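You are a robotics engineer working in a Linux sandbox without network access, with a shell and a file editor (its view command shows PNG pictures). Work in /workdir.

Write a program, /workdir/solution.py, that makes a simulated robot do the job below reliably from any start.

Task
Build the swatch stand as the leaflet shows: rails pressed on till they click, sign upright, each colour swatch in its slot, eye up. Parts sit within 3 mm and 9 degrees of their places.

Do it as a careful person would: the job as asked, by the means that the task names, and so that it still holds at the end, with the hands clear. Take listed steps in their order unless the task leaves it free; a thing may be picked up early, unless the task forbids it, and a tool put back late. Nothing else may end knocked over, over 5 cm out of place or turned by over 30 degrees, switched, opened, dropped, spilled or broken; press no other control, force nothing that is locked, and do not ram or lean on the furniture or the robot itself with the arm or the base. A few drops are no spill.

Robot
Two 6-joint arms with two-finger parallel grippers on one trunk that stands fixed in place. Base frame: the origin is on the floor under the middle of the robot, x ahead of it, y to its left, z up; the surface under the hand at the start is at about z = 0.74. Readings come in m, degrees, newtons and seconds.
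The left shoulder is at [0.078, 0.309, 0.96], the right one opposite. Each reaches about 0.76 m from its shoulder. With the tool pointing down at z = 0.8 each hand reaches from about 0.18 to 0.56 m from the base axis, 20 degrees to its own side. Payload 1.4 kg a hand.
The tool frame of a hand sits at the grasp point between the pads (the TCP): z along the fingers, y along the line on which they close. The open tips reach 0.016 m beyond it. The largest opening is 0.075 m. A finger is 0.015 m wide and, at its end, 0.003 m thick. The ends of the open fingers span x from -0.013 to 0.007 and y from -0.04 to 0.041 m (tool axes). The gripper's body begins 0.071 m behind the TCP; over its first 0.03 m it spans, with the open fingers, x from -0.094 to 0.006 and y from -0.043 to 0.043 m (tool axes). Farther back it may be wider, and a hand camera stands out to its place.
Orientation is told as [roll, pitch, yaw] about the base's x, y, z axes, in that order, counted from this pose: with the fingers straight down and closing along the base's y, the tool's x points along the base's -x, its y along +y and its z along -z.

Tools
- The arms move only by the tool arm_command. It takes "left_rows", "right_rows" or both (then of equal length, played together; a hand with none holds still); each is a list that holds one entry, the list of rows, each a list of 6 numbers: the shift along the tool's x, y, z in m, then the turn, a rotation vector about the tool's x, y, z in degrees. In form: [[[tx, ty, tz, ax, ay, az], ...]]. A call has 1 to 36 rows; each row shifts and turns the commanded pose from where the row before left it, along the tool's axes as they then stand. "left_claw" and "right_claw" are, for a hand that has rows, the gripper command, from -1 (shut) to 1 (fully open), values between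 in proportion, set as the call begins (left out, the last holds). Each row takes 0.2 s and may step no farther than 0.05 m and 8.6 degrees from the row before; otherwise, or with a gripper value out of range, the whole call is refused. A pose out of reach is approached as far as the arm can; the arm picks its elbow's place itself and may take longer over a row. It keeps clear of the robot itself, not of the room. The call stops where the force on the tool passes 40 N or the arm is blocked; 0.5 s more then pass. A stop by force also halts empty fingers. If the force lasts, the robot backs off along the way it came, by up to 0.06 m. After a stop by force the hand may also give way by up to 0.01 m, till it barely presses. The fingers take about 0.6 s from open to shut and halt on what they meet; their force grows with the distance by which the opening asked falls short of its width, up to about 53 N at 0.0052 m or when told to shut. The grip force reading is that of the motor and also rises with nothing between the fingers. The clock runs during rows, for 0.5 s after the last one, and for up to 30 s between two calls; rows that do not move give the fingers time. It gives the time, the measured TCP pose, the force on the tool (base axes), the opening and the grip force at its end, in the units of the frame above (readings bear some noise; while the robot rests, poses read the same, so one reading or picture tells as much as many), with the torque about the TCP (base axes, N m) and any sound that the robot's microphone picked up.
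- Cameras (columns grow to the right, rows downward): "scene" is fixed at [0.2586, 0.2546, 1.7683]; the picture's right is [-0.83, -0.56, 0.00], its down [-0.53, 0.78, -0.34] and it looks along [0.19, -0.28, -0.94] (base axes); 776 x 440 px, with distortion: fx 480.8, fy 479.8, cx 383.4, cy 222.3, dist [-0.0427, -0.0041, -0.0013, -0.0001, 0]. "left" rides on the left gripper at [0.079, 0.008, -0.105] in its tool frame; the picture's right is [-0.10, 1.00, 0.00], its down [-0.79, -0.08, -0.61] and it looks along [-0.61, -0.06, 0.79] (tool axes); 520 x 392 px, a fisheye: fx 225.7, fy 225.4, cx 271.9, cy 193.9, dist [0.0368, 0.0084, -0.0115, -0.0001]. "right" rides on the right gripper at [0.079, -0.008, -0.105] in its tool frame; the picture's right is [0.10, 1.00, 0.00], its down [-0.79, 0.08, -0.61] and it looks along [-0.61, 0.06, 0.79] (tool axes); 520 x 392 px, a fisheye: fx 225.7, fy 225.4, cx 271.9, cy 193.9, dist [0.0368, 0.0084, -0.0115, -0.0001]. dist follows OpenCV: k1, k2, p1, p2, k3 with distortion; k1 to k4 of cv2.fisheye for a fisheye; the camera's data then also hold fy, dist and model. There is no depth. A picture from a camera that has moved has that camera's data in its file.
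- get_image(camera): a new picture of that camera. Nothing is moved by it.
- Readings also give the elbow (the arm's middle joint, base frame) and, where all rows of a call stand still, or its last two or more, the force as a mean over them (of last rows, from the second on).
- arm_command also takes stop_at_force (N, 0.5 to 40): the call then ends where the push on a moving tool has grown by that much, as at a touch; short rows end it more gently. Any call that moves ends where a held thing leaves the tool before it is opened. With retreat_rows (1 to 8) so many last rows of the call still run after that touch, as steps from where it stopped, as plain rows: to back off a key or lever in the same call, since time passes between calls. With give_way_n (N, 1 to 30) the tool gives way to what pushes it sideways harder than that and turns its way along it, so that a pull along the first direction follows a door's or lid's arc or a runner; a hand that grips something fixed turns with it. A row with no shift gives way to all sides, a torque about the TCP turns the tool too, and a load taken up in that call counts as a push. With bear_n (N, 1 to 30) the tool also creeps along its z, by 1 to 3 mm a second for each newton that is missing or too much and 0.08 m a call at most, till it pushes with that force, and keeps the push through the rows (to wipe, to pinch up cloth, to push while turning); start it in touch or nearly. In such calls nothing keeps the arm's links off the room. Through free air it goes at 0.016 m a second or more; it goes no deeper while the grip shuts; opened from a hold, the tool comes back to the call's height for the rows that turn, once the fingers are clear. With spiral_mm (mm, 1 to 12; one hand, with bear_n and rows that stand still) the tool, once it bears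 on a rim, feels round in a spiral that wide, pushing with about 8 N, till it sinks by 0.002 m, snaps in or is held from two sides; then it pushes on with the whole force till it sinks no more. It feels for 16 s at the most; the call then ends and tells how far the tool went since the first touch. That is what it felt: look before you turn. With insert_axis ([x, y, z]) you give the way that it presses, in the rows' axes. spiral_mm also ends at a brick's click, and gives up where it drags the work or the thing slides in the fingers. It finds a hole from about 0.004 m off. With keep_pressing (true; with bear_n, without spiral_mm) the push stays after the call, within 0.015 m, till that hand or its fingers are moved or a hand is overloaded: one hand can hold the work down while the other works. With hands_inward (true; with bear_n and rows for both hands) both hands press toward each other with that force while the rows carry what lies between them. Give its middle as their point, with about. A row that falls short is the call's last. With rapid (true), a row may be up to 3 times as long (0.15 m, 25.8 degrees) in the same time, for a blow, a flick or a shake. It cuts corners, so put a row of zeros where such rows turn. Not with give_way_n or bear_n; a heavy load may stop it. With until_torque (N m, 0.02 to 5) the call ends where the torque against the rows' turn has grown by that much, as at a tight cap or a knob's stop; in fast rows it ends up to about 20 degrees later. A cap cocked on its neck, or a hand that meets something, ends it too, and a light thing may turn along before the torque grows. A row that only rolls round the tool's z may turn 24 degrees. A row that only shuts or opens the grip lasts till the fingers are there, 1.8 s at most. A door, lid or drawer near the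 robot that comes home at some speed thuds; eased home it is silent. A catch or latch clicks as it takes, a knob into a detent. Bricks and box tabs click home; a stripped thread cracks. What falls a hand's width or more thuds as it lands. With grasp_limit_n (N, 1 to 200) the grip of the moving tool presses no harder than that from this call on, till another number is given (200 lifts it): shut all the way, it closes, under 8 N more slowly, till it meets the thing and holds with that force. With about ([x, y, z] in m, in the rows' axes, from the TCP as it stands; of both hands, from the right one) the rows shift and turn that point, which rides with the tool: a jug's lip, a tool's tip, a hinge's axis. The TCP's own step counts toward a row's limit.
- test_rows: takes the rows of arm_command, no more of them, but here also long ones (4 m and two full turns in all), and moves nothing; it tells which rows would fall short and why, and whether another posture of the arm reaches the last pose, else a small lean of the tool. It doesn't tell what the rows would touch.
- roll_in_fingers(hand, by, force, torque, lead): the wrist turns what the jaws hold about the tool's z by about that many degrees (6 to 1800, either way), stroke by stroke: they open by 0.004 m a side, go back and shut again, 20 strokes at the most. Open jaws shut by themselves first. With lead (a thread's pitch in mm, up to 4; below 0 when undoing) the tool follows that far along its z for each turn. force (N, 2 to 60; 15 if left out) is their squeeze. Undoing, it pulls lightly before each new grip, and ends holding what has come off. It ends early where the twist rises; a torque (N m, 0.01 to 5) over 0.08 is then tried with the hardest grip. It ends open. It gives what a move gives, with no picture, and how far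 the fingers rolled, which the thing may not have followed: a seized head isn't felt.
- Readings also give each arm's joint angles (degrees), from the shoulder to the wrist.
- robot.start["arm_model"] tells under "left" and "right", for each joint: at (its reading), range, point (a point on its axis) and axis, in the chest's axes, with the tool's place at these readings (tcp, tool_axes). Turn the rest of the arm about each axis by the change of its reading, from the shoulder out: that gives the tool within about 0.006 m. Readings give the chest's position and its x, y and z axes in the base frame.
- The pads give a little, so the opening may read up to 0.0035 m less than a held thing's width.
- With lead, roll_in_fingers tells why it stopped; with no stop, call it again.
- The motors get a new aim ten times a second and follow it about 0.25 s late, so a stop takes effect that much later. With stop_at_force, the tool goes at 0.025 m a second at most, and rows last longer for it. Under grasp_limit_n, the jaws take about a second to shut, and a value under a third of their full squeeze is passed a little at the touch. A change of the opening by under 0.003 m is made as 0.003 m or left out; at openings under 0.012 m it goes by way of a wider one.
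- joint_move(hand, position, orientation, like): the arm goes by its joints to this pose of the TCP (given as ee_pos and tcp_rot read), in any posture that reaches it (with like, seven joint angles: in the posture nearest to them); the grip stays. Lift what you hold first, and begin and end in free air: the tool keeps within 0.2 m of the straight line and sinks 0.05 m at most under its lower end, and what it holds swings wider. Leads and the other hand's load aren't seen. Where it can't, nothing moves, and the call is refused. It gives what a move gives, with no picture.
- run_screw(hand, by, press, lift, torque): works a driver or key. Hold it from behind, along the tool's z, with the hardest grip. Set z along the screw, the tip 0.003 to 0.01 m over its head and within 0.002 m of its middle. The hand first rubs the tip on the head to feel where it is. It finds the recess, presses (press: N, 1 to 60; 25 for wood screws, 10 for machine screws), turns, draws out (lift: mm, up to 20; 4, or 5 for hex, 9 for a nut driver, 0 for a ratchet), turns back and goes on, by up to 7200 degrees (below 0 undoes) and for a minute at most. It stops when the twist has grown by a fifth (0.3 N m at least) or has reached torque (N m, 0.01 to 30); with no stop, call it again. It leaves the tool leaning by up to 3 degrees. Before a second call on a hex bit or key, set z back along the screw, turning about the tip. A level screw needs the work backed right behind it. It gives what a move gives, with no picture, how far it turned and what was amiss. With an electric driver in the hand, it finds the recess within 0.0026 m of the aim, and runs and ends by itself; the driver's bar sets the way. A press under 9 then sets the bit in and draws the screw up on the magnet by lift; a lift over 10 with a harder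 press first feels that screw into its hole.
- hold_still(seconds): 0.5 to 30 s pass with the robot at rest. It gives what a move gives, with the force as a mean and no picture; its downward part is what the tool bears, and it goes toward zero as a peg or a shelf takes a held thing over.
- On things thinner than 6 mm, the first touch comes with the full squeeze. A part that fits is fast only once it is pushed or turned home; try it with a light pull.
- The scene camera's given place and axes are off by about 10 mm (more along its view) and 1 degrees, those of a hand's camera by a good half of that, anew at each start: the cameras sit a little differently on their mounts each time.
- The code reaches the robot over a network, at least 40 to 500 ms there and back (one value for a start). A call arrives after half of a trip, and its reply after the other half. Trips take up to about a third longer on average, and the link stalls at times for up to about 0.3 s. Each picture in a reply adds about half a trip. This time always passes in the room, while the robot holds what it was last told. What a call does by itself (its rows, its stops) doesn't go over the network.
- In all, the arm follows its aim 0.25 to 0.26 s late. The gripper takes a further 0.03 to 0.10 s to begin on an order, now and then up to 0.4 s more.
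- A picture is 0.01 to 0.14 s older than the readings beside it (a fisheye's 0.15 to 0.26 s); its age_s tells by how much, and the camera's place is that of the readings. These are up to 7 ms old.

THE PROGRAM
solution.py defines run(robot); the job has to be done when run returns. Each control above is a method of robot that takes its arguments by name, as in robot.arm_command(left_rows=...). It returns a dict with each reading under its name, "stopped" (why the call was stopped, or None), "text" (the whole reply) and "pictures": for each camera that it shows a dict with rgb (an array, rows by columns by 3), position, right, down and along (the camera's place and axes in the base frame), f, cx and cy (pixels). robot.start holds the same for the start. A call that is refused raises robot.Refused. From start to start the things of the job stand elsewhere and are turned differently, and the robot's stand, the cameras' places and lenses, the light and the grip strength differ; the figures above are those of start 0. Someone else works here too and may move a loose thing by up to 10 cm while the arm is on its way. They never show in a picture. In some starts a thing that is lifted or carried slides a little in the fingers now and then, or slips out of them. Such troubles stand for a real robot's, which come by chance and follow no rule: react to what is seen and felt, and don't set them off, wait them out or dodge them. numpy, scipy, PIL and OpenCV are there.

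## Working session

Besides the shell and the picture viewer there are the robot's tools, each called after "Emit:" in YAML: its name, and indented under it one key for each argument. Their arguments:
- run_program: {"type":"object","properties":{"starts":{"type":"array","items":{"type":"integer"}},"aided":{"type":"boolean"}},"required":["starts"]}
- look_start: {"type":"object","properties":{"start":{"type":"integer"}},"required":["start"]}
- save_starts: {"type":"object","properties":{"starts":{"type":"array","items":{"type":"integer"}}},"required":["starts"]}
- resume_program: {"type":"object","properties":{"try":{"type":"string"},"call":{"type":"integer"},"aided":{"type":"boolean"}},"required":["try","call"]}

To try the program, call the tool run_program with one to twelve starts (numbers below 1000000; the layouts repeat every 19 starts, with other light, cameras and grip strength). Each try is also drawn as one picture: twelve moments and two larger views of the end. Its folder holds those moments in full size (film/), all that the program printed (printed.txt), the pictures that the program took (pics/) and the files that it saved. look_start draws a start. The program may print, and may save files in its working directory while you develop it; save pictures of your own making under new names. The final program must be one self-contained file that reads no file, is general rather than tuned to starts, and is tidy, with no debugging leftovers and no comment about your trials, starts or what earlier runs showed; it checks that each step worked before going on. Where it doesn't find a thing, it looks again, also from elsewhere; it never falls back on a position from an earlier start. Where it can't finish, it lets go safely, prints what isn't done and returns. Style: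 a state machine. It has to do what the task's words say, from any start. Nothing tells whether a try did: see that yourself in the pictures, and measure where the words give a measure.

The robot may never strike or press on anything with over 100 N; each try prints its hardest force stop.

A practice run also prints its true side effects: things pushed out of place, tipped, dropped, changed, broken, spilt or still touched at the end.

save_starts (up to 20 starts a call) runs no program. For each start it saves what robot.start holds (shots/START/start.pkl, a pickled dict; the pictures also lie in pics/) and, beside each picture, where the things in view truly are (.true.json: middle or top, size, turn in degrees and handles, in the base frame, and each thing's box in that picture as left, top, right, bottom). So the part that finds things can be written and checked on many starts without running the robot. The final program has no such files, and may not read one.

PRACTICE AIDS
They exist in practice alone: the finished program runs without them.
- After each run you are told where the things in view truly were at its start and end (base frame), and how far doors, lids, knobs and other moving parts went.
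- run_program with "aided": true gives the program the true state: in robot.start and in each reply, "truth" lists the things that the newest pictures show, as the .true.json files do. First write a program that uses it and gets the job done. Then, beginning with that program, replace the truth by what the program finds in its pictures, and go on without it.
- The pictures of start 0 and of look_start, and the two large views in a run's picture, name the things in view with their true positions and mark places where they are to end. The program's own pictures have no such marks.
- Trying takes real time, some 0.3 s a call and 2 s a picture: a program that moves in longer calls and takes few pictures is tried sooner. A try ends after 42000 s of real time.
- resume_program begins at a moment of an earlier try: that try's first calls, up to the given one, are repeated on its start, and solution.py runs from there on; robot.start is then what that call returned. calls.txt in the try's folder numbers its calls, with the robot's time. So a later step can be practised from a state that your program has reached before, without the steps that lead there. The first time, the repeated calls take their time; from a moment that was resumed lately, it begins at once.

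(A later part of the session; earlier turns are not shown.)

Emit:
run_program:
  starts: [300,303,305,307,227,308,309,310,311,312,313,314]
  aided: true

```text
start 300: the program ran to its end; ended at 508 s after 166 calls; force stops 0; side effects: none; picture: runs/036_start300/film.png
truly, at the start (base frame, m): swatch stand plinth middle [0.496, 0.007, 0.753], turned 39.0 degrees; colour swatch middle [0.435, -0.375, 0.769], turned -90.0 degrees; colour swatch middle [0.495, 0.375, 0.769], turned -90.0 degrees; colour swatch middle [0.495, 0.235, 0.769], turned -90.0 degrees; colour swatch middle [0.495, -0.235, 0.769], turned -90.0 degrees; colour swatch middle [0.435, -0.235, 0.769], turned -90.0 degrees; colour swatch middle [0.495, 0.305, 0.769], turned -90.0 degrees; colour swatch middle [0.435, 0.305, 0.769], turned -90.0 degrees; colour swatch middle [0.435, 0.375, 0.769], turned -90.0 degrees; colour swatch middle [0.495, -0.305, 0.769], turned -90.0 degrees; colour swatch middle [0.435, 0.235, 0.769], turned -90.0 degrees; colour swatch middle [0.435, -0.305, 0.769], turned -90.0 degrees; colour swatch middle [0.495, -0.375, 0.769], turned -90.0 degrees; header sign middle [0.62, -0.305, 0.808], turned -90.0 degrees; low rail middle [0.555, 0.305, 0.752], turned -90.0 degrees; middle rail middle [0.555, -0.305, 0.76], turned -90.0 degrees
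truly, at the end (base frame, m): swatch stand plinth middle [0.353, 0.011, 0.753], turned 178.0 degrees; colour swatch middle [0.435, -0.375, 0.769], turned -90.0 degrees; colour swatch middle [0.495, 0.375, 0.769], turned -90.0 degrees; colour swatch middle [0.495, 0.235, 0.769], turned -90.0 degrees; colour swatch middle [0.495, -0.235, 0.769], turned -90.0 degrees; colour swatch middle [0.435, -0.235, 0.769], turned -90.0 degrees; colour swatch middle [0.495, 0.305, 0.769], turned -90.0 degrees; colour swatch middle [0.435, 0.305, 0.769], turned -90.0 degrees; colour swatch middle [0.435, 0.375, 0.769], turned -90.0 degrees; colour swatch middle [0.495, -0.305, 0.769], turned -90.0 degrees; colour swatch middle [0.435, 0.235, 0.769], turned -90.0 degrees; colour swatch middle [0.435, -0.305, 0.769], turned -90.0 degrees; colour swatch middle [0.495, -0.375, 0.769], turned -90.0 degrees; header sign middle [0.62, -0.305, 0.808], turned -90.0 degrees; low rail middle [0.355, 0.072, 0.761], turned -2.0 degrees; middle rail middle [0.353, 0.024, 0.769], turned -2.0 degrees

start 303: the program ran to its end; ended at 834 s after 318 calls; force stops 1, the hardest at 40 N; side effects: none; picture: runs/036_start303/film.png
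truly, at the start (base frame, m): swatch stand plinth middle [0.496, -0.018, 0.753], turned -104.0 degrees; colour swatch middle [0.435, -0.375, 0.769], turned -90.0 degrees; colour swatch middle [0.502, 0.354, 0.769], turned -91.0 degrees; colour swatch middle [0.5, 0.214, 0.769], turned -91.0 degrees; colour swatch middle [0.495, -0.235, 0.769], turned -90.0 degrees; colour swatch middle [0.435, -0.235, 0.769], turned -90.0 degrees; colour swatch middle [0.501, 0.284, 0.769], turned -91.0 degrees; colour swatch middle [0.441, 0.285, 0.769], turned -91.0 degrees; colour swatch middle [0.442, 0.355, 0.769], turned -91.0 degrees; colour swatch middle [0.495, -0.305, 0.769], turned -90.0 degrees; colour swatch middle [0.44, 0.215, 0.769], turned -91.0 degrees; colour swatch middle [0.435, -0.305, 0.769], turned -90.0 degrees; colour swatch middle [0.495, -0.375, 0.769], turned -90.0 degrees; header sign middle [0.62, -0.305, 0.808], turned -90.0 degrees; low rail middle [0.561, 0.283, 0.752], turned -91.0 degrees; middle rail middle [0.546, -0.331, 0.755], turned -88.0 degrees
truly, at the end (base frame, m): swatch stand plinth middle [0.349, -0.002, 0.753], turned -177.0 degrees; colour swatch middle [0.435, -0.375, 0.769], turned -90.0 degrees; colour swatch middle [0.507, 0.356, 0.769], turned -92.0 degrees; colour swatch middle [0.503, 0.216, 0.769], turned -92.0 degrees; colour swatch middle [0.495, -0.235, 0.769], turned -90.0 degrees; colour swatch middle [0.435, -0.235, 0.769], turned -90.0 degrees; colour swatch middle [0.505, 0.286, 0.769], turned -92.0 degrees; colour swatch middle [0.444, 0.288, 0.769], turned -92.0 degrees; colour swatch middle [0.448, 0.358, 0.769], turned -92.0 degrees; colour swatch middle [0.495, -0.305, 0.769], turned -90.0 degrees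; colour swatch middle [0.443, 0.218, 0.769], turned -92.0 degrees; colour swatch middle [0.435, -0.305, 0.769], turned -90.0 degrees; colour swatch middle [0.495, -0.375, 0.769], turned -90.0 degrees; header sign middle [0.62, -0.305, 0.808], turned -90.0 degrees; low rail middle [0.345, 0.06, 0.761], turned 3.0 degrees; middle rail middle [0.348, 0.012, 0.769], turned -177.0 degrees

start 305: the program ran to its end; ended at 812 s after 253 calls; force stops 0; side effects: none; picture: runs/036_start305/film.png
truly, at the start (base frame, m): swatch stand plinth middle [0.467, 0.039, 0.753], turned -179.0 degrees; colour swatch middle [0.435, -0.321, 0.769], turned -91.0 degrees; colour swatch middle [0.506, 0.422, 0.769], turned -93.0 degrees; colour swatch middle [0.499, 0.282, 0.769], turned -93.0 degrees; colour swatch middle [0.498, -0.182, 0.769], turned -91.0 degrees; colour swatch middle [0.438, -0.181, 0.769], turned -91.0 degrees; colour swatch middle [0.503, 0.352, 0.769], turned -93.0 degrees; colour swatch middle [0.443, 0.355, 0.769], turned -93.0 degrees; colour swatch middle [0.446, 0.425, 0.769], turned -93.0 degrees; colour swatch middle [0.496, -0.252, 0.769], turned -91.0 degrees; colour swatch middle [0.439, 0.285, 0.769], turned -93.0 degrees; colour swatch middle [0.436, -0.251, 0.769], turned -91.0 degrees; colour swatch middle [0.495, -0.322, 0.769], turned -91.0 degrees; header sign middle [0.621, -0.255, 0.808], turned -91.0 degrees; low rail middle [0.563, 0.349, 0.752], turned -93.0 degrees; middle rail middle [0.556, -0.253, 0.76], turned -91.0 degrees
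truly, at the end (base frame, m): swatch stand plinth middle [0.362, 0.012, 0.753], turned -177.0 degrees; colour swatch middle [0.435, -0.321, 0.769], turned -91.0 degrees; colour swatch middle [0.517, 0.429, 0.769], turned -96.0 degrees; colour swatch middle [0.503, 0.289, 0.769], turned -96.0 degrees; colour swatch middle [0.498, -0.182, 0.769], turned -91.0 degrees; colour swatch middle [0.438, -0.181, 0.769], turned -91.0 degrees; colour swatch middle [0.509, 0.359, 0.769], turned -96.0 degrees; colour swatch middle [0.45, 0.365, 0.769], turned -96.0 degrees; colour swatch middle [0.457, 0.434, 0.769], turned -96.0 degrees; colour swatch middle [0.497, -0.252, 0.769], turned -91.0 degrees; colour swatch middle [0.444, 0.302, 0.772], turned -96.0 degrees; colour swatch middle [0.436, -0.251, 0.769], turned -91.0 degrees; colour swatch middle [0.495, -0.322, 0.769], turned -91.0 degrees; header sign middle [0.621, -0.255, 0.808], turned -91.0 degrees; low rail middle [0.359, 0.074, 0.761], turned -177.0 degrees; middle rail middle [0.361, 0.026, 0.769], turned 3.0 degrees

start 307: the program ran to its end; ended at 838 s after 278 calls; force stops 0; side effects: none; picture: runs/036_start307/film.png
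truly, at the start (base frame, m): swatch stand plinth middle [0.523, 0.069, 0.753], turned 37.0 degrees; colour swatch middle [0.435, -0.325, 0.769], turned -90.0 degrees; colour swatch middle [0.495, 0.425, 0.769], turned -90.0 degrees; colour swatch middle [0.495, 0.285, 0.769], turned -90.0 degrees; colour swatch middle [0.495, -0.185, 0.769], turned -90.0 degrees; colour swatch middle [0.435, -0.185, 0.769], turned -90.0 degrees; colour swatch middle [0.495, 0.355, 0.769], turned -90.0 degrees; colour swatch middle [0.435, 0.355, 0.769], turned -90.0 degrees; colour swatch middle [0.435, 0.425, 0.769], turned -90.0 degrees; colour swatch middle [0.495, -0.255, 0.769], turned -90.0 degrees; colour swatch middle [0.435, 0.285, 0.769], turned -90.0 degrees; colour swatch middle [0.435, -0.255, 0.769], turned -90.0 degrees; colour swatch middle [0.495, -0.325, 0.769], turned -90.0 degrees; header sign middle [0.62, -0.255, 0.808], turned -90.0 degrees; low rail middle [0.513, 0.376, 0.752], turned 90.0 degrees; middle rail middle [0.555, -0.255, 0.76], turned -90.0 degrees
truly, at the end (base frame, m): swatch stand plinth middle [0.354, 0.017, 0.753], turned -179.0 degrees; colour swatch middle [0.435, -0.325, 0.769], turned -90.0 degrees; colour swatch middle [0.492, 0.425, 0.769], turned -91.0 degrees; colour swatch middle [0.49, 0.285, 0.769], turned -91.0 degrees; colour swatch middle [0.494, -0.185, 0.769], turned -90.0 degrees; colour swatch middle [0.435, -0.185, 0.769], turned -90.0 degrees; colour swatch middle [0.492, 0.355, 0.769], turned -91.0 degrees; colour swatch middle [0.432, 0.356, 0.769], turned -91.0 degrees; colour swatch middle [0.432, 0.426, 0.769], turned -91.0 degrees; colour swatch middle [0.495, -0.255, 0.769], turned -90.0 degrees; colour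 swatch middle [0.431, 0.286, 0.769], turned -91.0 degrees; colour swatch middle [0.435, -0.255, 0.769], turned -90.0 degrees; colour swatch middle [0.495, -0.325, 0.769], turned -90.0 degrees; header sign middle [0.62, -0.255, 0.808], turned -90.0 degrees; low rail middle [0.353, 0.079, 0.761], turned 1.0 degrees; middle rail middle [0.354, 0.031, 0.769], turned -179.0 degrees

start 227: the program ran to its end; ended at 1446 s after 395 calls; force stops 0; side effects: none; picture: runs/036_start227/film.png
truly, at the start (base frame, m): swatch stand plinth middle [0.496, -0.018, 0.753], turned -104.0 degrees; colour swatch middle [0.435, -0.375, 0.769], turned -90.0 degrees; colour swatch middle [0.502, 0.354, 0.769], turned -91.0 degrees; colour swatch middle [0.5, 0.214, 0.769], turned -91.0 degrees; colour swatch middle [0.495, -0.235, 0.769], turned -90.0 degrees; colour swatch middle [0.435, -0.235, 0.769], turned -90.0 degrees; colour swatch middle [0.501, 0.284, 0.769], turned -91.0 degrees; colour swatch middle [0.441, 0.285, 0.769], turned -91.0 degrees; colour swatch middle [0.442, 0.355, 0.769], turned -91.0 degrees; colour swatch middle [0.495, -0.305, 0.769], turned -90.0 degrees; colour swatch middle [0.44, 0.215, 0.769], turned -91.0 degrees; colour swatch middle [0.435, -0.305, 0.769], turned -90.0 degrees; colour swatch middle [0.495, -0.375, 0.769], turned -90.0 degrees; header sign middle [0.62, -0.305, 0.808], turned -90.0 degrees; low rail middle [0.561, 0.283, 0.752], turned -91.0 degrees; middle rail middle [0.546, -0.331, 0.755], turned -88.0 degrees
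truly, at the end (base frame, m): swatch stand plinth middle [0.34, 0.005, 0.753], turned -176.0 degrees; colour swatch middle [0.435, -0.375, 0.769], turned -90.0 degrees; colour swatch middle [0.502, 0.354, 0.769], turned -91.0 degrees; colour swatch middle [0.5, 0.214, 0.769], turned -91.0 degrees; colour swatch middle [0.496, -0.234, 0.769], turned -90.0 degrees; colour swatch middle [0.435, -0.235, 0.769], turned -90.0 degrees; colour swatch middle [0.501, 0.284, 0.769], turned -91.0 degrees; colour swatch middle [0.441, 0.285, 0.769], turned -91.0 degrees; colour swatch middle [0.442, 0.355, 0.769], turned -91.0 degrees; colour swatch middle [0.495, -0.305, 0.769], turned -90.0 degrees; colour swatch middle [0.44, 0.215, 0.769], turned -91.0 degrees; colour swatch middle [0.435, -0.305, 0.769], turned -90.0 degrees; colour swatch middle [0.495, -0.375, 0.769], turned -90.0 degrees; header sign middle [0.62, -0.305, 0.808], turned -90.0 degrees; low rail middle [0.335, 0.067, 0.761], turned -176.0 degrees; middle rail middle [0.338, 0.019, 0.769], turned -176.0 degrees

start 308: the program ran to its end; ended at 979 s after 277 calls; force stops 0; side effects: none; picture: runs/036_start308/film.png
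truly, at the start (base frame, m): swatch stand plinth middle [0.569, 0.092, 0.753], turned 69.0 degrees; colour swatch middle [0.485, -0.275, 0.769], turned -90.0 degrees; colour swatch middle [0.562, 0.453, 0.769], turned -90.0 degrees; colour swatch middle [0.563, 0.313, 0.769], turned -90.0 degrees; colour swatch middle [0.545, -0.135, 0.769], turned -90.0 degrees; colour swatch middle [0.485, -0.135, 0.769], turned -90.0 degrees; colour swatch middle [0.563, 0.383, 0.769], turned -90.0 degrees; colour swatch middle [0.503, 0.382, 0.769], turned -90.0 degrees; colour swatch middle [0.502, 0.452, 0.769], turned -90.0 degrees; colour swatch middle [0.545, -0.205, 0.769], turned -90.0 degrees; colour swatch middle [0.503, 0.312, 0.769], turned -90.0 degrees; colour swatch middle [0.485, -0.205, 0.769], turned -90.0 degrees; colour swatch middle [0.545, -0.275, 0.769], turned -90.0 degrees; header sign middle [0.67, -0.205, 0.808], turned -90.0 degrees; low rail middle [0.623, 0.383, 0.752], turned -90.0 degrees; middle rail middle [0.615, -0.215, 0.755], turned 77.0 degrees
truly, at the end (base frame, m): swatch stand plinth middle [0.331, 0.054, 0.753], turned -179.0 degrees; colour swatch middle [0.485, -0.275, 0.769], turned -90.0 degrees; colour swatch middle [0.562, 0.453, 0.769], turned -90.0 degrees; colour swatch middle [0.563, 0.313, 0.769], turned -90.0 degrees; colour swatch middle [0.545, -0.135, 0.769], turned -90.0 degrees; colour swatch middle [0.485, -0.135, 0.769], turned -90.0 degrees; colour swatch middle [0.563, 0.383, 0.769], turned -90.0 degrees; colour swatch middle [0.503, 0.382, 0.769], turned -90.0 degrees; colour swatch middle [0.502, 0.452, 0.769], turned -90.0 degrees; colour swatch middle [0.545, -0.205, 0.769], turned -90.0 degrees; colour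 swatch middle [0.503, 0.312, 0.769], turned -90.0 degrees; colour swatch middle [0.485, -0.205, 0.769], turned -90.0 degrees; colour swatch middle [0.545, -0.275, 0.769], turned -90.0 degrees; header sign middle [0.67, -0.205, 0.808], turned -90.0 degrees; low rail middle [0.33, 0.116, 0.761], turned -179.0 degrees; middle rail middle [0.631, -0.015, 0.758], turned 37.0 degrees
Not done: middle rail, high rail, white swatch, grey swatch, brown swatch, black swatch, green swatch, teal swatch, blue swatch, purple swatch, red swatch, orange swatch, yellow swatch, pink swatch, sign

start 309: the program ran to its end; ended at 684 s after 228 calls; force stops 0; side effects: none; picture: runs/036_start309/film.png
truly, at the start (base frame, m): swatch stand plinth middle [0.537, 0.028, 0.753], turned 101.0 degrees; colour swatch middle [0.435, -0.325, 0.769], turned -90.0 degrees; colour swatch middle [0.502, 0.432, 0.769], turned -89.0 degrees; colour swatch middle [0.504, 0.292, 0.769], turned -89.0 degrees; colour swatch middle [0.495, -0.185, 0.769], turned -90.0 degrees; colour swatch middle [0.435, -0.185, 0.769], turned -90.0 degrees; colour swatch middle [0.503, 0.362, 0.769], turned -89.0 degrees; colour swatch middle [0.443, 0.361, 0.769], turned -89.0 degrees; colour swatch middle [0.442, 0.431, 0.769], turned -89.0 degrees; colour swatch middle [0.495, -0.255, 0.769], turned -90.0 degrees; colour swatch middle [0.444, 0.291, 0.769], turned -89.0 degrees; colour swatch middle [0.435, -0.255, 0.769], turned -90.0 degrees; colour swatch middle [0.495, -0.325, 0.769], turned -90.0 degrees; header sign middle [0.62, -0.255, 0.808], turned -90.0 degrees; low rail middle [0.563, 0.363, 0.752], turned -89.0 degrees; middle rail middle [0.555, -0.255, 0.76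], turned -90.0 degrees
truly, at the end (base frame, m): 
Not done: low rail, middle rail, high rail, white swatch, grey swatch, brown swatch, black swatch, green swatch, teal swatch, blue swatch, purple swatch, red swatch, orange swatch, yellow swatch, pink swatch, sign

start 310: the program ran to its end; ended at 801 s after 240 calls; force stops 0; side effects: none; picture: runs/036_start310/film.png
truly, at the start (base frame, m): swatch stand plinth middle [0.466, 0.036, 0.753], turned -174.0 degrees; colour swatch middle [0.438, -0.326, 0.769], turned -93.0 degrees; colour swatch middle [0.495, 0.425, 0.769], turned -90.0 degrees; colour swatch middle [0.495, 0.285, 0.769], turned -90.0 degrees; colour swatch middle [0.507, -0.19, 0.769], turned -93.0 degrees; colour swatch middle [0.447, -0.186, 0.769], turned -93.0 degrees; colour swatch middle [0.495, 0.355, 0.769], turned -90.0 degrees; colour swatch middle [0.435, 0.355, 0.769], turned -90.0 degrees; colour swatch middle [0.435, 0.425, 0.769], turned -90.0 degrees; colour swatch middle [0.502, -0.26, 0.769], turned -93.0 degrees; colour swatch middle [0.435, 0.285, 0.769], turned -90.0 degrees; colour swatch middle [0.442, -0.256, 0.769], turned -93.0 degrees; colour swatch middle [0.498, -0.33, 0.769], turned -93.0 degrees; header sign middle [0.627, -0.267, 0.808], turned -93.0 degrees; low rail middle [0.555, 0.355, 0.752], turned -90.0 degrees; middle rail middle [0.562, -0.263, 0.76], turned -93.0 degrees
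truly, at the end (base frame, m): swatch stand plinth middle [0.357, 0.011, 0.753], turned -177.0 degrees; colour swatch middle [0.438, -0.326, 0.769], turned -93.0 degrees; colour swatch middle [0.495, 0.425, 0.769], turned -90.0 degrees; colour swatch middle [0.495, 0.285, 0.769], turned -90.0 degrees; colour swatch middle [0.506, -0.19, 0.769], turned -93.0 degrees; colour swatch middle [0.447, -0.186, 0.769], turned -93.0 degrees; colour swatch middle [0.495, 0.355, 0.769], turned -90.0 degrees; colour swatch middle [0.435, 0.355, 0.769], turned -90.0 degrees; colour swatch middle [0.435, 0.425, 0.769], turned -90.0 degrees; colour swatch middle [0.502, -0.26, 0.769], turned -93.0 degrees; colour swatch middle [0.435, 0.285, 0.769], turned -90.0 degrees; colour swatch middle [0.442, -0.256, 0.769], turned -93.0 degrees; colour swatch middle [0.498, -0.329, 0.769], turned -93.0 degrees; header sign middle [0.627, -0.267, 0.808], turned -93.0 degrees; low rail middle [0.354, 0.073, 0.761], turned -177.0 degrees; middle rail middle [0.356, 0.025, 0.769], turned -177.0 degrees

start 311: the program ran to its end; ended at 752 s after 238 calls; force stops 0; side effects: none; picture: runs/036_start311/film.png
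truly, at the start (base frame, m): swatch stand plinth middle [0.542, 0.029, 0.753], turned -104.0 degrees; colour swatch middle [0.485, -0.325, 0.769], turned -90.0 degrees; colour swatch middle [0.545, 0.405, 0.769], turned -87.0 degrees; colour swatch middle [0.553, 0.265, 0.769], turned -87.0 degrees; colour swatch middle [0.545, -0.185, 0.769], turned -90.0 degrees; colour swatch middle [0.485, -0.185, 0.769], turned -90.0 degrees; colour swatch middle [0.549, 0.335, 0.769], turned -87.0 degrees; colour swatch middle [0.489, 0.331, 0.769], turned -87.0 degrees; colour swatch middle [0.485, 0.401, 0.769], turned -87.0 degrees; colour swatch middle [0.545, -0.255, 0.769], turned -90.0 degrees; colour swatch middle [0.494, 0.261, 0.769], turned -87.0 degrees; colour swatch middle [0.485, -0.255, 0.769], turned -90.0 degrees; colour swatch middle [0.545, -0.325, 0.769], turned -90.0 degrees; header sign middle [0.67, -0.255, 0.808], turned -90.0 degrees; low rail middle [0.609, 0.339, 0.752], turned -87.0 degrees; middle rail middle [0.605, -0.255, 0.76], turned -90.0 degrees
truly, at the end (base frame, m): swatch stand plinth middle [0.353, 0.001, 0.753], turned -180.0 degrees; colour swatch middle [0.485, -0.325, 0.769], turned -90.0 degrees; colour swatch middle [0.545, 0.405, 0.769], turned -87.0 degrees; colour swatch middle [0.553, 0.265, 0.769], turned -87.0 degrees; colour swatch middle [0.545, -0.185, 0.769], turned -90.0 degrees; colour swatch middle [0.485, -0.185, 0.769], turned -90.0 degrees; colour swatch middle [0.549, 0.335, 0.769], turned -87.0 degrees; colour swatch middle [0.489, 0.331, 0.769], turned -87.0 degrees; colour swatch middle [0.485, 0.401, 0.769], turned -87.0 degrees; colour swatch middle [0.545, -0.255, 0.769], turned -90.0 degrees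; colour swatch middle [0.494, 0.261, 0.769], turned -87.0 degrees; colour swatch middle [0.485, -0.255, 0.769], turned -90.0 degrees; colour swatch middle [0.545, -0.325, 0.769], turned -90.0 degrees; header sign middle [0.67, -0.255, 0.808], turned -90.0 degrees; low rail middle [0.353, 0.063, 0.761], turned -180.0 degrees; middle rail middle [0.353, 0.015, 0.769], turned -179.0 degrees

start 312: the program ran to its end; ended at 563 s after 195 calls; force stops 0; side effects: none; picture: runs/036_start312/film.png
truly, at the start (base frame, m): swatch stand plinth middle [0.547, 0.051, 0.753], turned -179.0 degrees; colour swatch middle [0.485, -0.325, 0.769], turned -90.0 degrees; colour swatch middle [0.551, 0.41, 0.769], turned -93.0 degrees; colour swatch middle [0.545, 0.27, 0.769], turned -93.0 degrees; colour swatch middle [0.545, -0.185, 0.769], turned -90.0 degrees; colour swatch middle [0.485, -0.185, 0.769], turned -90.0 degrees; colour swatch middle [0.548, 0.34, 0.769], turned -93.0 degrees; colour swatch middle [0.488, 0.343, 0.769], turned -93.0 degrees; colour swatch middle [0.491, 0.413, 0.769], turned -93.0 degrees; colour swatch middle [0.545, -0.255, 0.769], turned -90.0 degrees; colour swatch middle [0.485, 0.273, 0.769], turned -93.0 degrees; colour swatch middle [0.485, -0.255, 0.769], turned -90.0 degrees; colour swatch middle [0.545, -0.325, 0.769], turned -90.0 degrees; header sign middle [0.67, -0.255, 0.808], turned -90.0 degrees; low rail middle [0.608, 0.337, 0.752], turned -93.0 degrees; middle rail middle [0.578, -0.245, 0.755], turned 88.0 degrees
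truly, at the end (base frame, m): swatch stand plinth middle [0.365, 0.006, 0.753], turned -177.0 degrees; colour swatch middle [0.484, -0.325, 0.769], turned -90.0 degrees; colour swatch middle [0.551, 0.41, 0.769], turned -93.0 degrees; colour swatch middle [0.545, 0.27, 0.769], turned -93.0 degrees; colour swatch middle [0.545, -0.185, 0.769], turned -90.0 degrees; colour swatch middle [0.485, -0.185, 0.769], turned -90.0 degrees; colour swatch middle [0.548, 0.34, 0.769], turned -93.0 degrees; colour swatch middle [0.488, 0.343, 0.769], turned -93.0 degrees; colour swatch middle [0.491, 0.413, 0.769], turned -93.0 degrees; colour swatch middle [0.543, -0.255, 0.769], turned -90.0 degrees; colour swatch middle [0.485, 0.273, 0.769], turned -93.0 degrees; colour swatch middle [0.484, -0.255, 0.769], turned -90.0 degrees; colour swatch middle [0.544, -0.326, 0.769], turned -90.0 degrees; header sign middle [0.669, -0.255, 0.808], turned -90.0 degrees; low rail middle [0.362, 0.068, 0.761], turned -177.0 degrees; middle rail middle [0.364, 0.02, 0.769], turned -177.0 degrees

start 313: the program ran to its end; ended at 649 s after 229 calls; force stops 0; side effects: none; picture: runs/036_start313/film.png
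truly, at the start (base frame, m): swatch stand plinth middle [0.545, -0.062, 0.753], turned -175.0 degrees; colour swatch middle [0.485, -0.425, 0.769], turned -90.0 degrees; colour swatch middle [0.548, 0.303, 0.769], turned -86.0 degrees; colour swatch middle [0.557, 0.164, 0.769], turned -86.0 degrees; colour swatch middle [0.545, -0.285, 0.769], turned -90.0 degrees; colour swatch middle [0.485, -0.285, 0.769], turned -90.0 degrees; colour swatch middle [0.552, 0.234, 0.769], turned -86.0 degrees; colour swatch middle [0.493, 0.23, 0.769], turned -86.0 degrees; colour swatch middle [0.488, 0.3, 0.769], turned -86.0 degrees; colour swatch middle [0.545, -0.355, 0.769], turned -90.0 degrees; colour swatch middle [0.497, 0.16, 0.769], turned -86.0 degrees; colour swatch middle [0.485, -0.355, 0.769], turned -90.0 degrees; colour swatch middle [0.545, -0.425, 0.769], turned -90.0 degrees; header sign middle [0.67, -0.355, 0.808], turned -90.0 degrees; low rail middle [0.605, 0.23, 0.752], turned 99.0 degrees; middle rail middle [0.605, -0.355, 0.76], turned -90.0 degrees
truly, at the end (base frame, m): swatch stand plinth middle [0.364, -0.028, 0.753], turned 179.0 degrees; colour swatch middle [0.485, -0.425, 0.769], turned -90.0 degrees; colour swatch middle [0.548, 0.303, 0.769], turned -86.0 degrees; colour swatch middle [0.557, 0.164, 0.769], turned -86.0 degrees; colour swatch middle [0.545, -0.285, 0.769], turned -90.0 degrees; colour swatch middle [0.485, -0.285, 0.769], turned -90.0 degrees; colour swatch middle [0.553, 0.234, 0.769], turned -86.0 degrees; colour swatch middle [0.493, 0.23, 0.769], turned -86.0 degrees; colour swatch middle [0.488, 0.3, 0.769], turned -86.0 degrees; colour swatch middle [0.545, -0.355, 0.769], turned -90.0 degrees; colour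 swatch middle [0.497, 0.171, 0.771], turned -86.0 degrees; colour swatch middle [0.485, -0.355, 0.769], turned -90.0 degrees; colour swatch middle [0.545, -0.425, 0.769], turned -90.0 degrees; header sign middle [0.67, -0.355, 0.808], turned -90.0 degrees; low rail middle [0.365, 0.034, 0.761], turned 179.0 degrees; middle rail middle [0.364, -0.014, 0.769], turned -1.0 degrees

start 314: the program ran to its end; ended at 2016 s after 483 calls; force stops 0; side effects: none; picture: runs/036_start314/film.png
truly, at the start (base frame, m): swatch stand plinth middle [0.488, 0.06, 0.753], turned 24.0 degrees; colour swatch middle [0.435, -0.325, 0.769], turned -90.0 degrees; colour swatch middle [0.495, 0.425, 0.769], turned -90.0 degrees; colour swatch middle [0.495, 0.285, 0.769], turned -90.0 degrees; colour swatch middle [0.495, -0.185, 0.769], turned -90.0 degrees; colour swatch middle [0.435, -0.185, 0.769], turned -90.0 degrees; colour swatch middle [0.495, 0.355, 0.769], turned -90.0 degrees; colour swatch middle [0.435, 0.355, 0.769], turned -90.0 degrees; colour swatch middle [0.435, 0.425, 0.769], turned -90.0 degrees; colour swatch middle [0.495, -0.255, 0.769], turned -90.0 degrees; colour swatch middle [0.435, 0.285, 0.769], turned -90.0 degrees; colour swatch middle [0.435, -0.255, 0.769], turned -90.0 degrees; colour swatch middle [0.495, -0.325, 0.769], turned -90.0 degrees; header sign middle [0.62, -0.255, 0.808], turned -90.0 degrees; low rail middle [0.555, 0.355, 0.752], turned -90.0 degrees; middle rail middle [0.555, -0.255, 0.76], turned -90.0 degrees
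truly, at the end (base frame, m): swatch stand plinth middle [0.347, 0.027, 0.753], turned 180.0 degrees; colour swatch middle [0.435, -0.325, 0.769], turned -90.0 degrees; colour swatch middle [0.495, 0.425, 0.769], turned -90.0 degrees; colour swatch middle [0.495, 0.285, 0.769], turned -90.0 degrees; colour swatch middle [0.495, -0.185, 0.769], turned -90.0 degrees; colour swatch middle [0.435, -0.185, 0.769], turned -90.0 degrees; colour swatch middle [0.495, 0.355, 0.769], turned -90.0 degrees; colour swatch middle [0.435, 0.355, 0.769], turned -90.0 degrees; colour swatch middle [0.435, 0.425, 0.769], turned -90.0 degrees; colour swatch middle [0.495, -0.255, 0.769], turned -90.0 degrees; colour swatch middle [0.435, 0.285, 0.769], turned -90.0 degrees; colour swatch middle [0.435, -0.255, 0.769], turned -90.0 degrees; colour swatch middle [0.495, -0.325, 0.769], turned -90.0 degrees; header sign middle [0.62, -0.255, 0.808], turned -90.0 degrees; low rail middle [0.507, 0.223, 0.76], turned -119.0 degrees; middle rail middle [0.555, -0.255, 0.76], turned -90.0 degrees
Not done: low rail, middle rail, high rail, white swatch, grey swatch, brown swatch, black swatch, green swatch, teal swatch, blue swatch, purple swatch, red swatch, orange swatch, yellow swatch, pink swatch, sign
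```

```bash
cd /workdir; ls; cat solution.py; python3 dev/sm.py 036
```

```text
dev
k0.py
mont.py
pics
runs
shots
solution.py
src
start0
v
import sys;sys.path.insert(0,'/workdir/dev')
from drop import run
** 036_start227
 !24 find_plinth: the plinth has moved! draw-p ; 45 lowR l DROP carry [560.4 247.8 818.7] !56 carry: the low rail slipped out of the fingers!~~~~~~~ !62 search: the low rail is not to be seen!~~~~~~~ !114 search: the low rail is not to be seen!~~~~~~~ !166 search: the low rail is not to be seen! loc low rail 0.88 ; 225 lowR l in9.2 f1.9 <snap> ; 257 middR r DROP hand_over [ 526. -368.6 852.5] <thud> !266 hand_over: the middle rail slipped out of the fingers! loc middle rail 0.81 ; 277 middR r in8.2 f2.2 <snap> ; 323 highR l DROP carry [463.3 82. 846. ] <thud> !335 carry: the high rail slipped out of the fingers! loc high rail 0.82 ; 352 highR r !352 pick: the high rail is not between the fingers! loc high rail 0.78 ; 370 highR l in2.1 <snap>
end 395 t 1446.1 cpu 378.68 plinth [349.9 -16.  740.3] -179.41
** 036_start300
 draw-p ; 47 lowR l DROP pick [547.3 306.1 750.7] !47 pick: the low rail slipped out of the fingers! loc low rail 0.86. ; 91 middR r DROP carry [ 536.3 -233.5 808.4] !103 carry: the middle rail slipped out of the fingers! loc middle rail 0.85. ; 139 highR l in2.2 <snap>
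end 166 t 508.1 cpu 101.65 plinth [346.7  10.7 740.8] 178.21
** 036_start303
 !24 find_plinth: the plinth has moved! draw-p ; 45 lowR l DROP carry [546.1 250.7 834.5] !57 carry: the low rail slipped out of the fingers! loc low rail 0.79 ; 73 lowR l ; 109 lowR r in10.8 f3.9 <snap> ; 153 middR r DROP pick [ 550.9 -366.7 767.4] in3.2 <snap> ; 199 highR l STOP@211 DROP carry [604.5 243.4 821.1] !213 carry: the high rail slipped out of the fingers! loc high rail 0.84 ; 228 highR l !255 carry: the high rail slipped out of the fingers! loc high rail 0.89 ; 274 highR l in1.5 <snap>
end 318 t 834.1 cpu 157.83 plinth [358.4 -24.6 739.8] 179.57
** 036_start305
 draw-p ; 44 lowR l DROP carry [547.3 333.4 804.1] !54 carry: the low rail slipped out of the fingers! loc low rail 0.8. ; 93 middR r DROP carry [ 516.4 -212.7 848.7] !105 carry: the middle rail slipped out of the fingers! loc middle rail 0.78. ; 164 highR l DROP hand_over [547.3 295.3 904.7] <thud> !176 hand_over: the high rail slipped out of the fingers! loc high rail 0.73 ; 188 highR l !188 pick: the high rail is not between the fingers! loc high rail 0.85 ; 211 highR l in8.6 f1.6 <snap>
end 253 t 811.8 cpu 172.1 plinth [356.7   5.5 740.4] -177.7
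** 036_start307
 draw-p draw-p ; 58 lowR l ; 69 lowR l ; 84 lowR l DROP carry [346.2 72.4 779.4] !95 carry: the low rail slipped out of the fingers! loc low rail 0.82. ; 161 middR r DROP pick [ 543. -266.6 802.8] !161 pick: the middle rail slipped out of the fingers! loc middle rail 0.84 ; 188 middR r in9.4 f3.4 <snap> ; 235 highR l DROP carry [351. -26. 793.5] !247 carry: the high rail slipped out of the fingers! loc high rail 0.83 ; 265 highR l <snap>
end 278 t 837.5 cpu 327.42 plinth [349.   10.3 740.7] -179.94
** 036_start308
 draw-p draw-p draw-p ; 72 lowR l DROP carry [478.2 174.5 827.9] !84 carry: the low rail slipped out of the fingers! loc low rail 0.85. ; 127 middR r DROP hand_over [ 525.5 -111.9 850. ] !138 hand_over: the middle rail slipped out of the fingers! loc middle rail 0.79 ; 151 middR l ; 165 middR l !165 pick: the middle rail has moved! ; 168 middR l !168 pick: the middle rail is not between the fingers! loc middle rail 0.78 ; 188 middR l ; 202 middR l !202 pick: the middle rail is not between the fingers! loc middle rail 0.86 ; 222 middR l ; 237 middR l !237 pick: the middle rail has moved! ; 240 middR l !240 pick: the middle rail is not between the fingers! loc middle rail 0.82 !260 pick: there is no way to take the middle rail! loc middle rail 0.8 !268 pick: there is no way to take the middle rail! loc middle rail 0.8 !276 pick: there is no way to take the middle rail!
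end 277 t 979.1 cpu  ... le rail!
end 277 t 979.1 cpu 275.88 plinth [328.9  55.3 739.8] -178.71
** 036_start309
 draw-p ; 45 lowR l DROP carry [437.6 118.4 819.6] !54 carry: the low rail slipped out of the fingers! loc low rail 0.68 ; 70 lowR l in2.7 !108 press: the low rail does not click! in1. !123 press: the low rail does not click! in2.3 !138 press: the low rail does not click! in1.1 !153 press: the low rail does not click! in0.8 !170 press: the low rail does not click! in0.2 !186 press: the low rail does not click! in0.4 STOP@203 !201 press: the low rail does not click! in0.6 !218 press: the low rail does not click!
end 228 t 683.7 cpu 121.59 plinth [344.1   7.4 740.3] -179.45
** 036_start310
 !24 find_plinth: the plinth has moved! draw-p ; 42 lowR l DROP pick [582.4 336.6 763.5] !42 pick: the low rail slipped out of the fingers! loc low rail 0.81. ; 92 middR r DROP carry [ 559.9 -283.6 820.3] <thud> !104 carry: the middle rail slipped out of the fingers! loc middle rail 0.82. ; 138 highR l DROP carry [564.4 147.2 804.2] !149 carry: the high rail slipped out of the fingers!~~~ loc high rail 0.61 ; 186 highR l !186 pick: the high rail has moved! ; 198 highR l !198 pick: the high rail is not where it was! loc high rail 0.57 ; 211 highR l in9.3 f2.2 <snap>
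end 240 t 800.5 cpu 192.59 plinth [366.2   3.6 740. ] -179.5
** 036_start311
 draw-p draw-p ; 55 lowR l DROP carry [586.6 315.3 804.1] !64 carry: the low rail slipped out of the fingers! loc low rail 0.87 ; 77 lowR l in4.3 !100 press: the low rail does not click! in2.7 !115 press: the low rail does not click! in8.4 f3.7 <snap> ; 135 middR r DROP carry [ 470.7 -147.1 843.8] !148 carry: the middle rail slipped out of the fingers! loc middle rail 0.84. ; 185 highR l DROP carry [636.4 299.3 796.5] !198 carry: the high rail slipped out of the fingers! loc high rail 0.83 ; 211 highR l in2.3 <snap>
end 238 t 751.8 cpu 126.41 plinth [350.1   4.9 740.7] -178.91
** 036_start312
 draw-p ; 44 lowR l DROP pick [597.6 350.2 750.5] !44 pick: the low rail slipped out of the fingers! loc low rail 0.85. ; 97 middR r DROP hand_over [501. -79. 855.3] !108 hand_over: the middle rail slipped out of the fingers! loc middle rail 0.78. ; 164 highR l DROP pick [660.5 347.7 750. ] in2.3 <snap>
end 195 t 563.0 cpu 126.71 plinth [359.6  13.4 740.6] -176.15
** 036_start313
 !24 find_plinth: the plinth has moved! draw-p draw-p ; 55 lowR l DROP carry [584.1 223. 807.2] !66 carry: the low rail slipped out of the fingers! loc low rail 0.86. ; 106 middR r DROP carry [ 571.1 -266.4 809. ] !118 carry: the middle rail slipped out of the fingers! loc middle rail 0.84 ; 131 middR r in8.5 f1.7 <snap> ; 157 highR l DROP carry [500.9 87.3 842.3] !167 carry: the high rail slipped out of the fingers! loc high rail 0.76 ; 184 highR r in2.2 <snap>
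end 229 t 648.9 cpu 134.6 plinth [357.5 -32.5 740.8] 178.11
** 036_start314
 draw-p draw-p ; 59 lowR l DROP carry [511.9 205.9 818.7] !68 carry: the low rail slipped out of the fingers!~~~~~~~ !74 search: the low rail is not to be seen!~~~~~~~ !125 search: the low rail is not to be seen!~~~~~~~ !176 search: the low rail is not to be seen!~~~~~~~ !227 search: the low rail is not to be seen!~~~~~~~ !280 search: the low rail is not to be seen!~~~~~~~ !331 search: the low rail is not to be seen!~~~~~~~ !382 search: the low rail is not to be seen!~~~~~~~ !433 search: the low rail is not to be seen!
end 483 t 2015.6 cpu 582.63 plinth [342.9  16.6 740.5] 178.29
```

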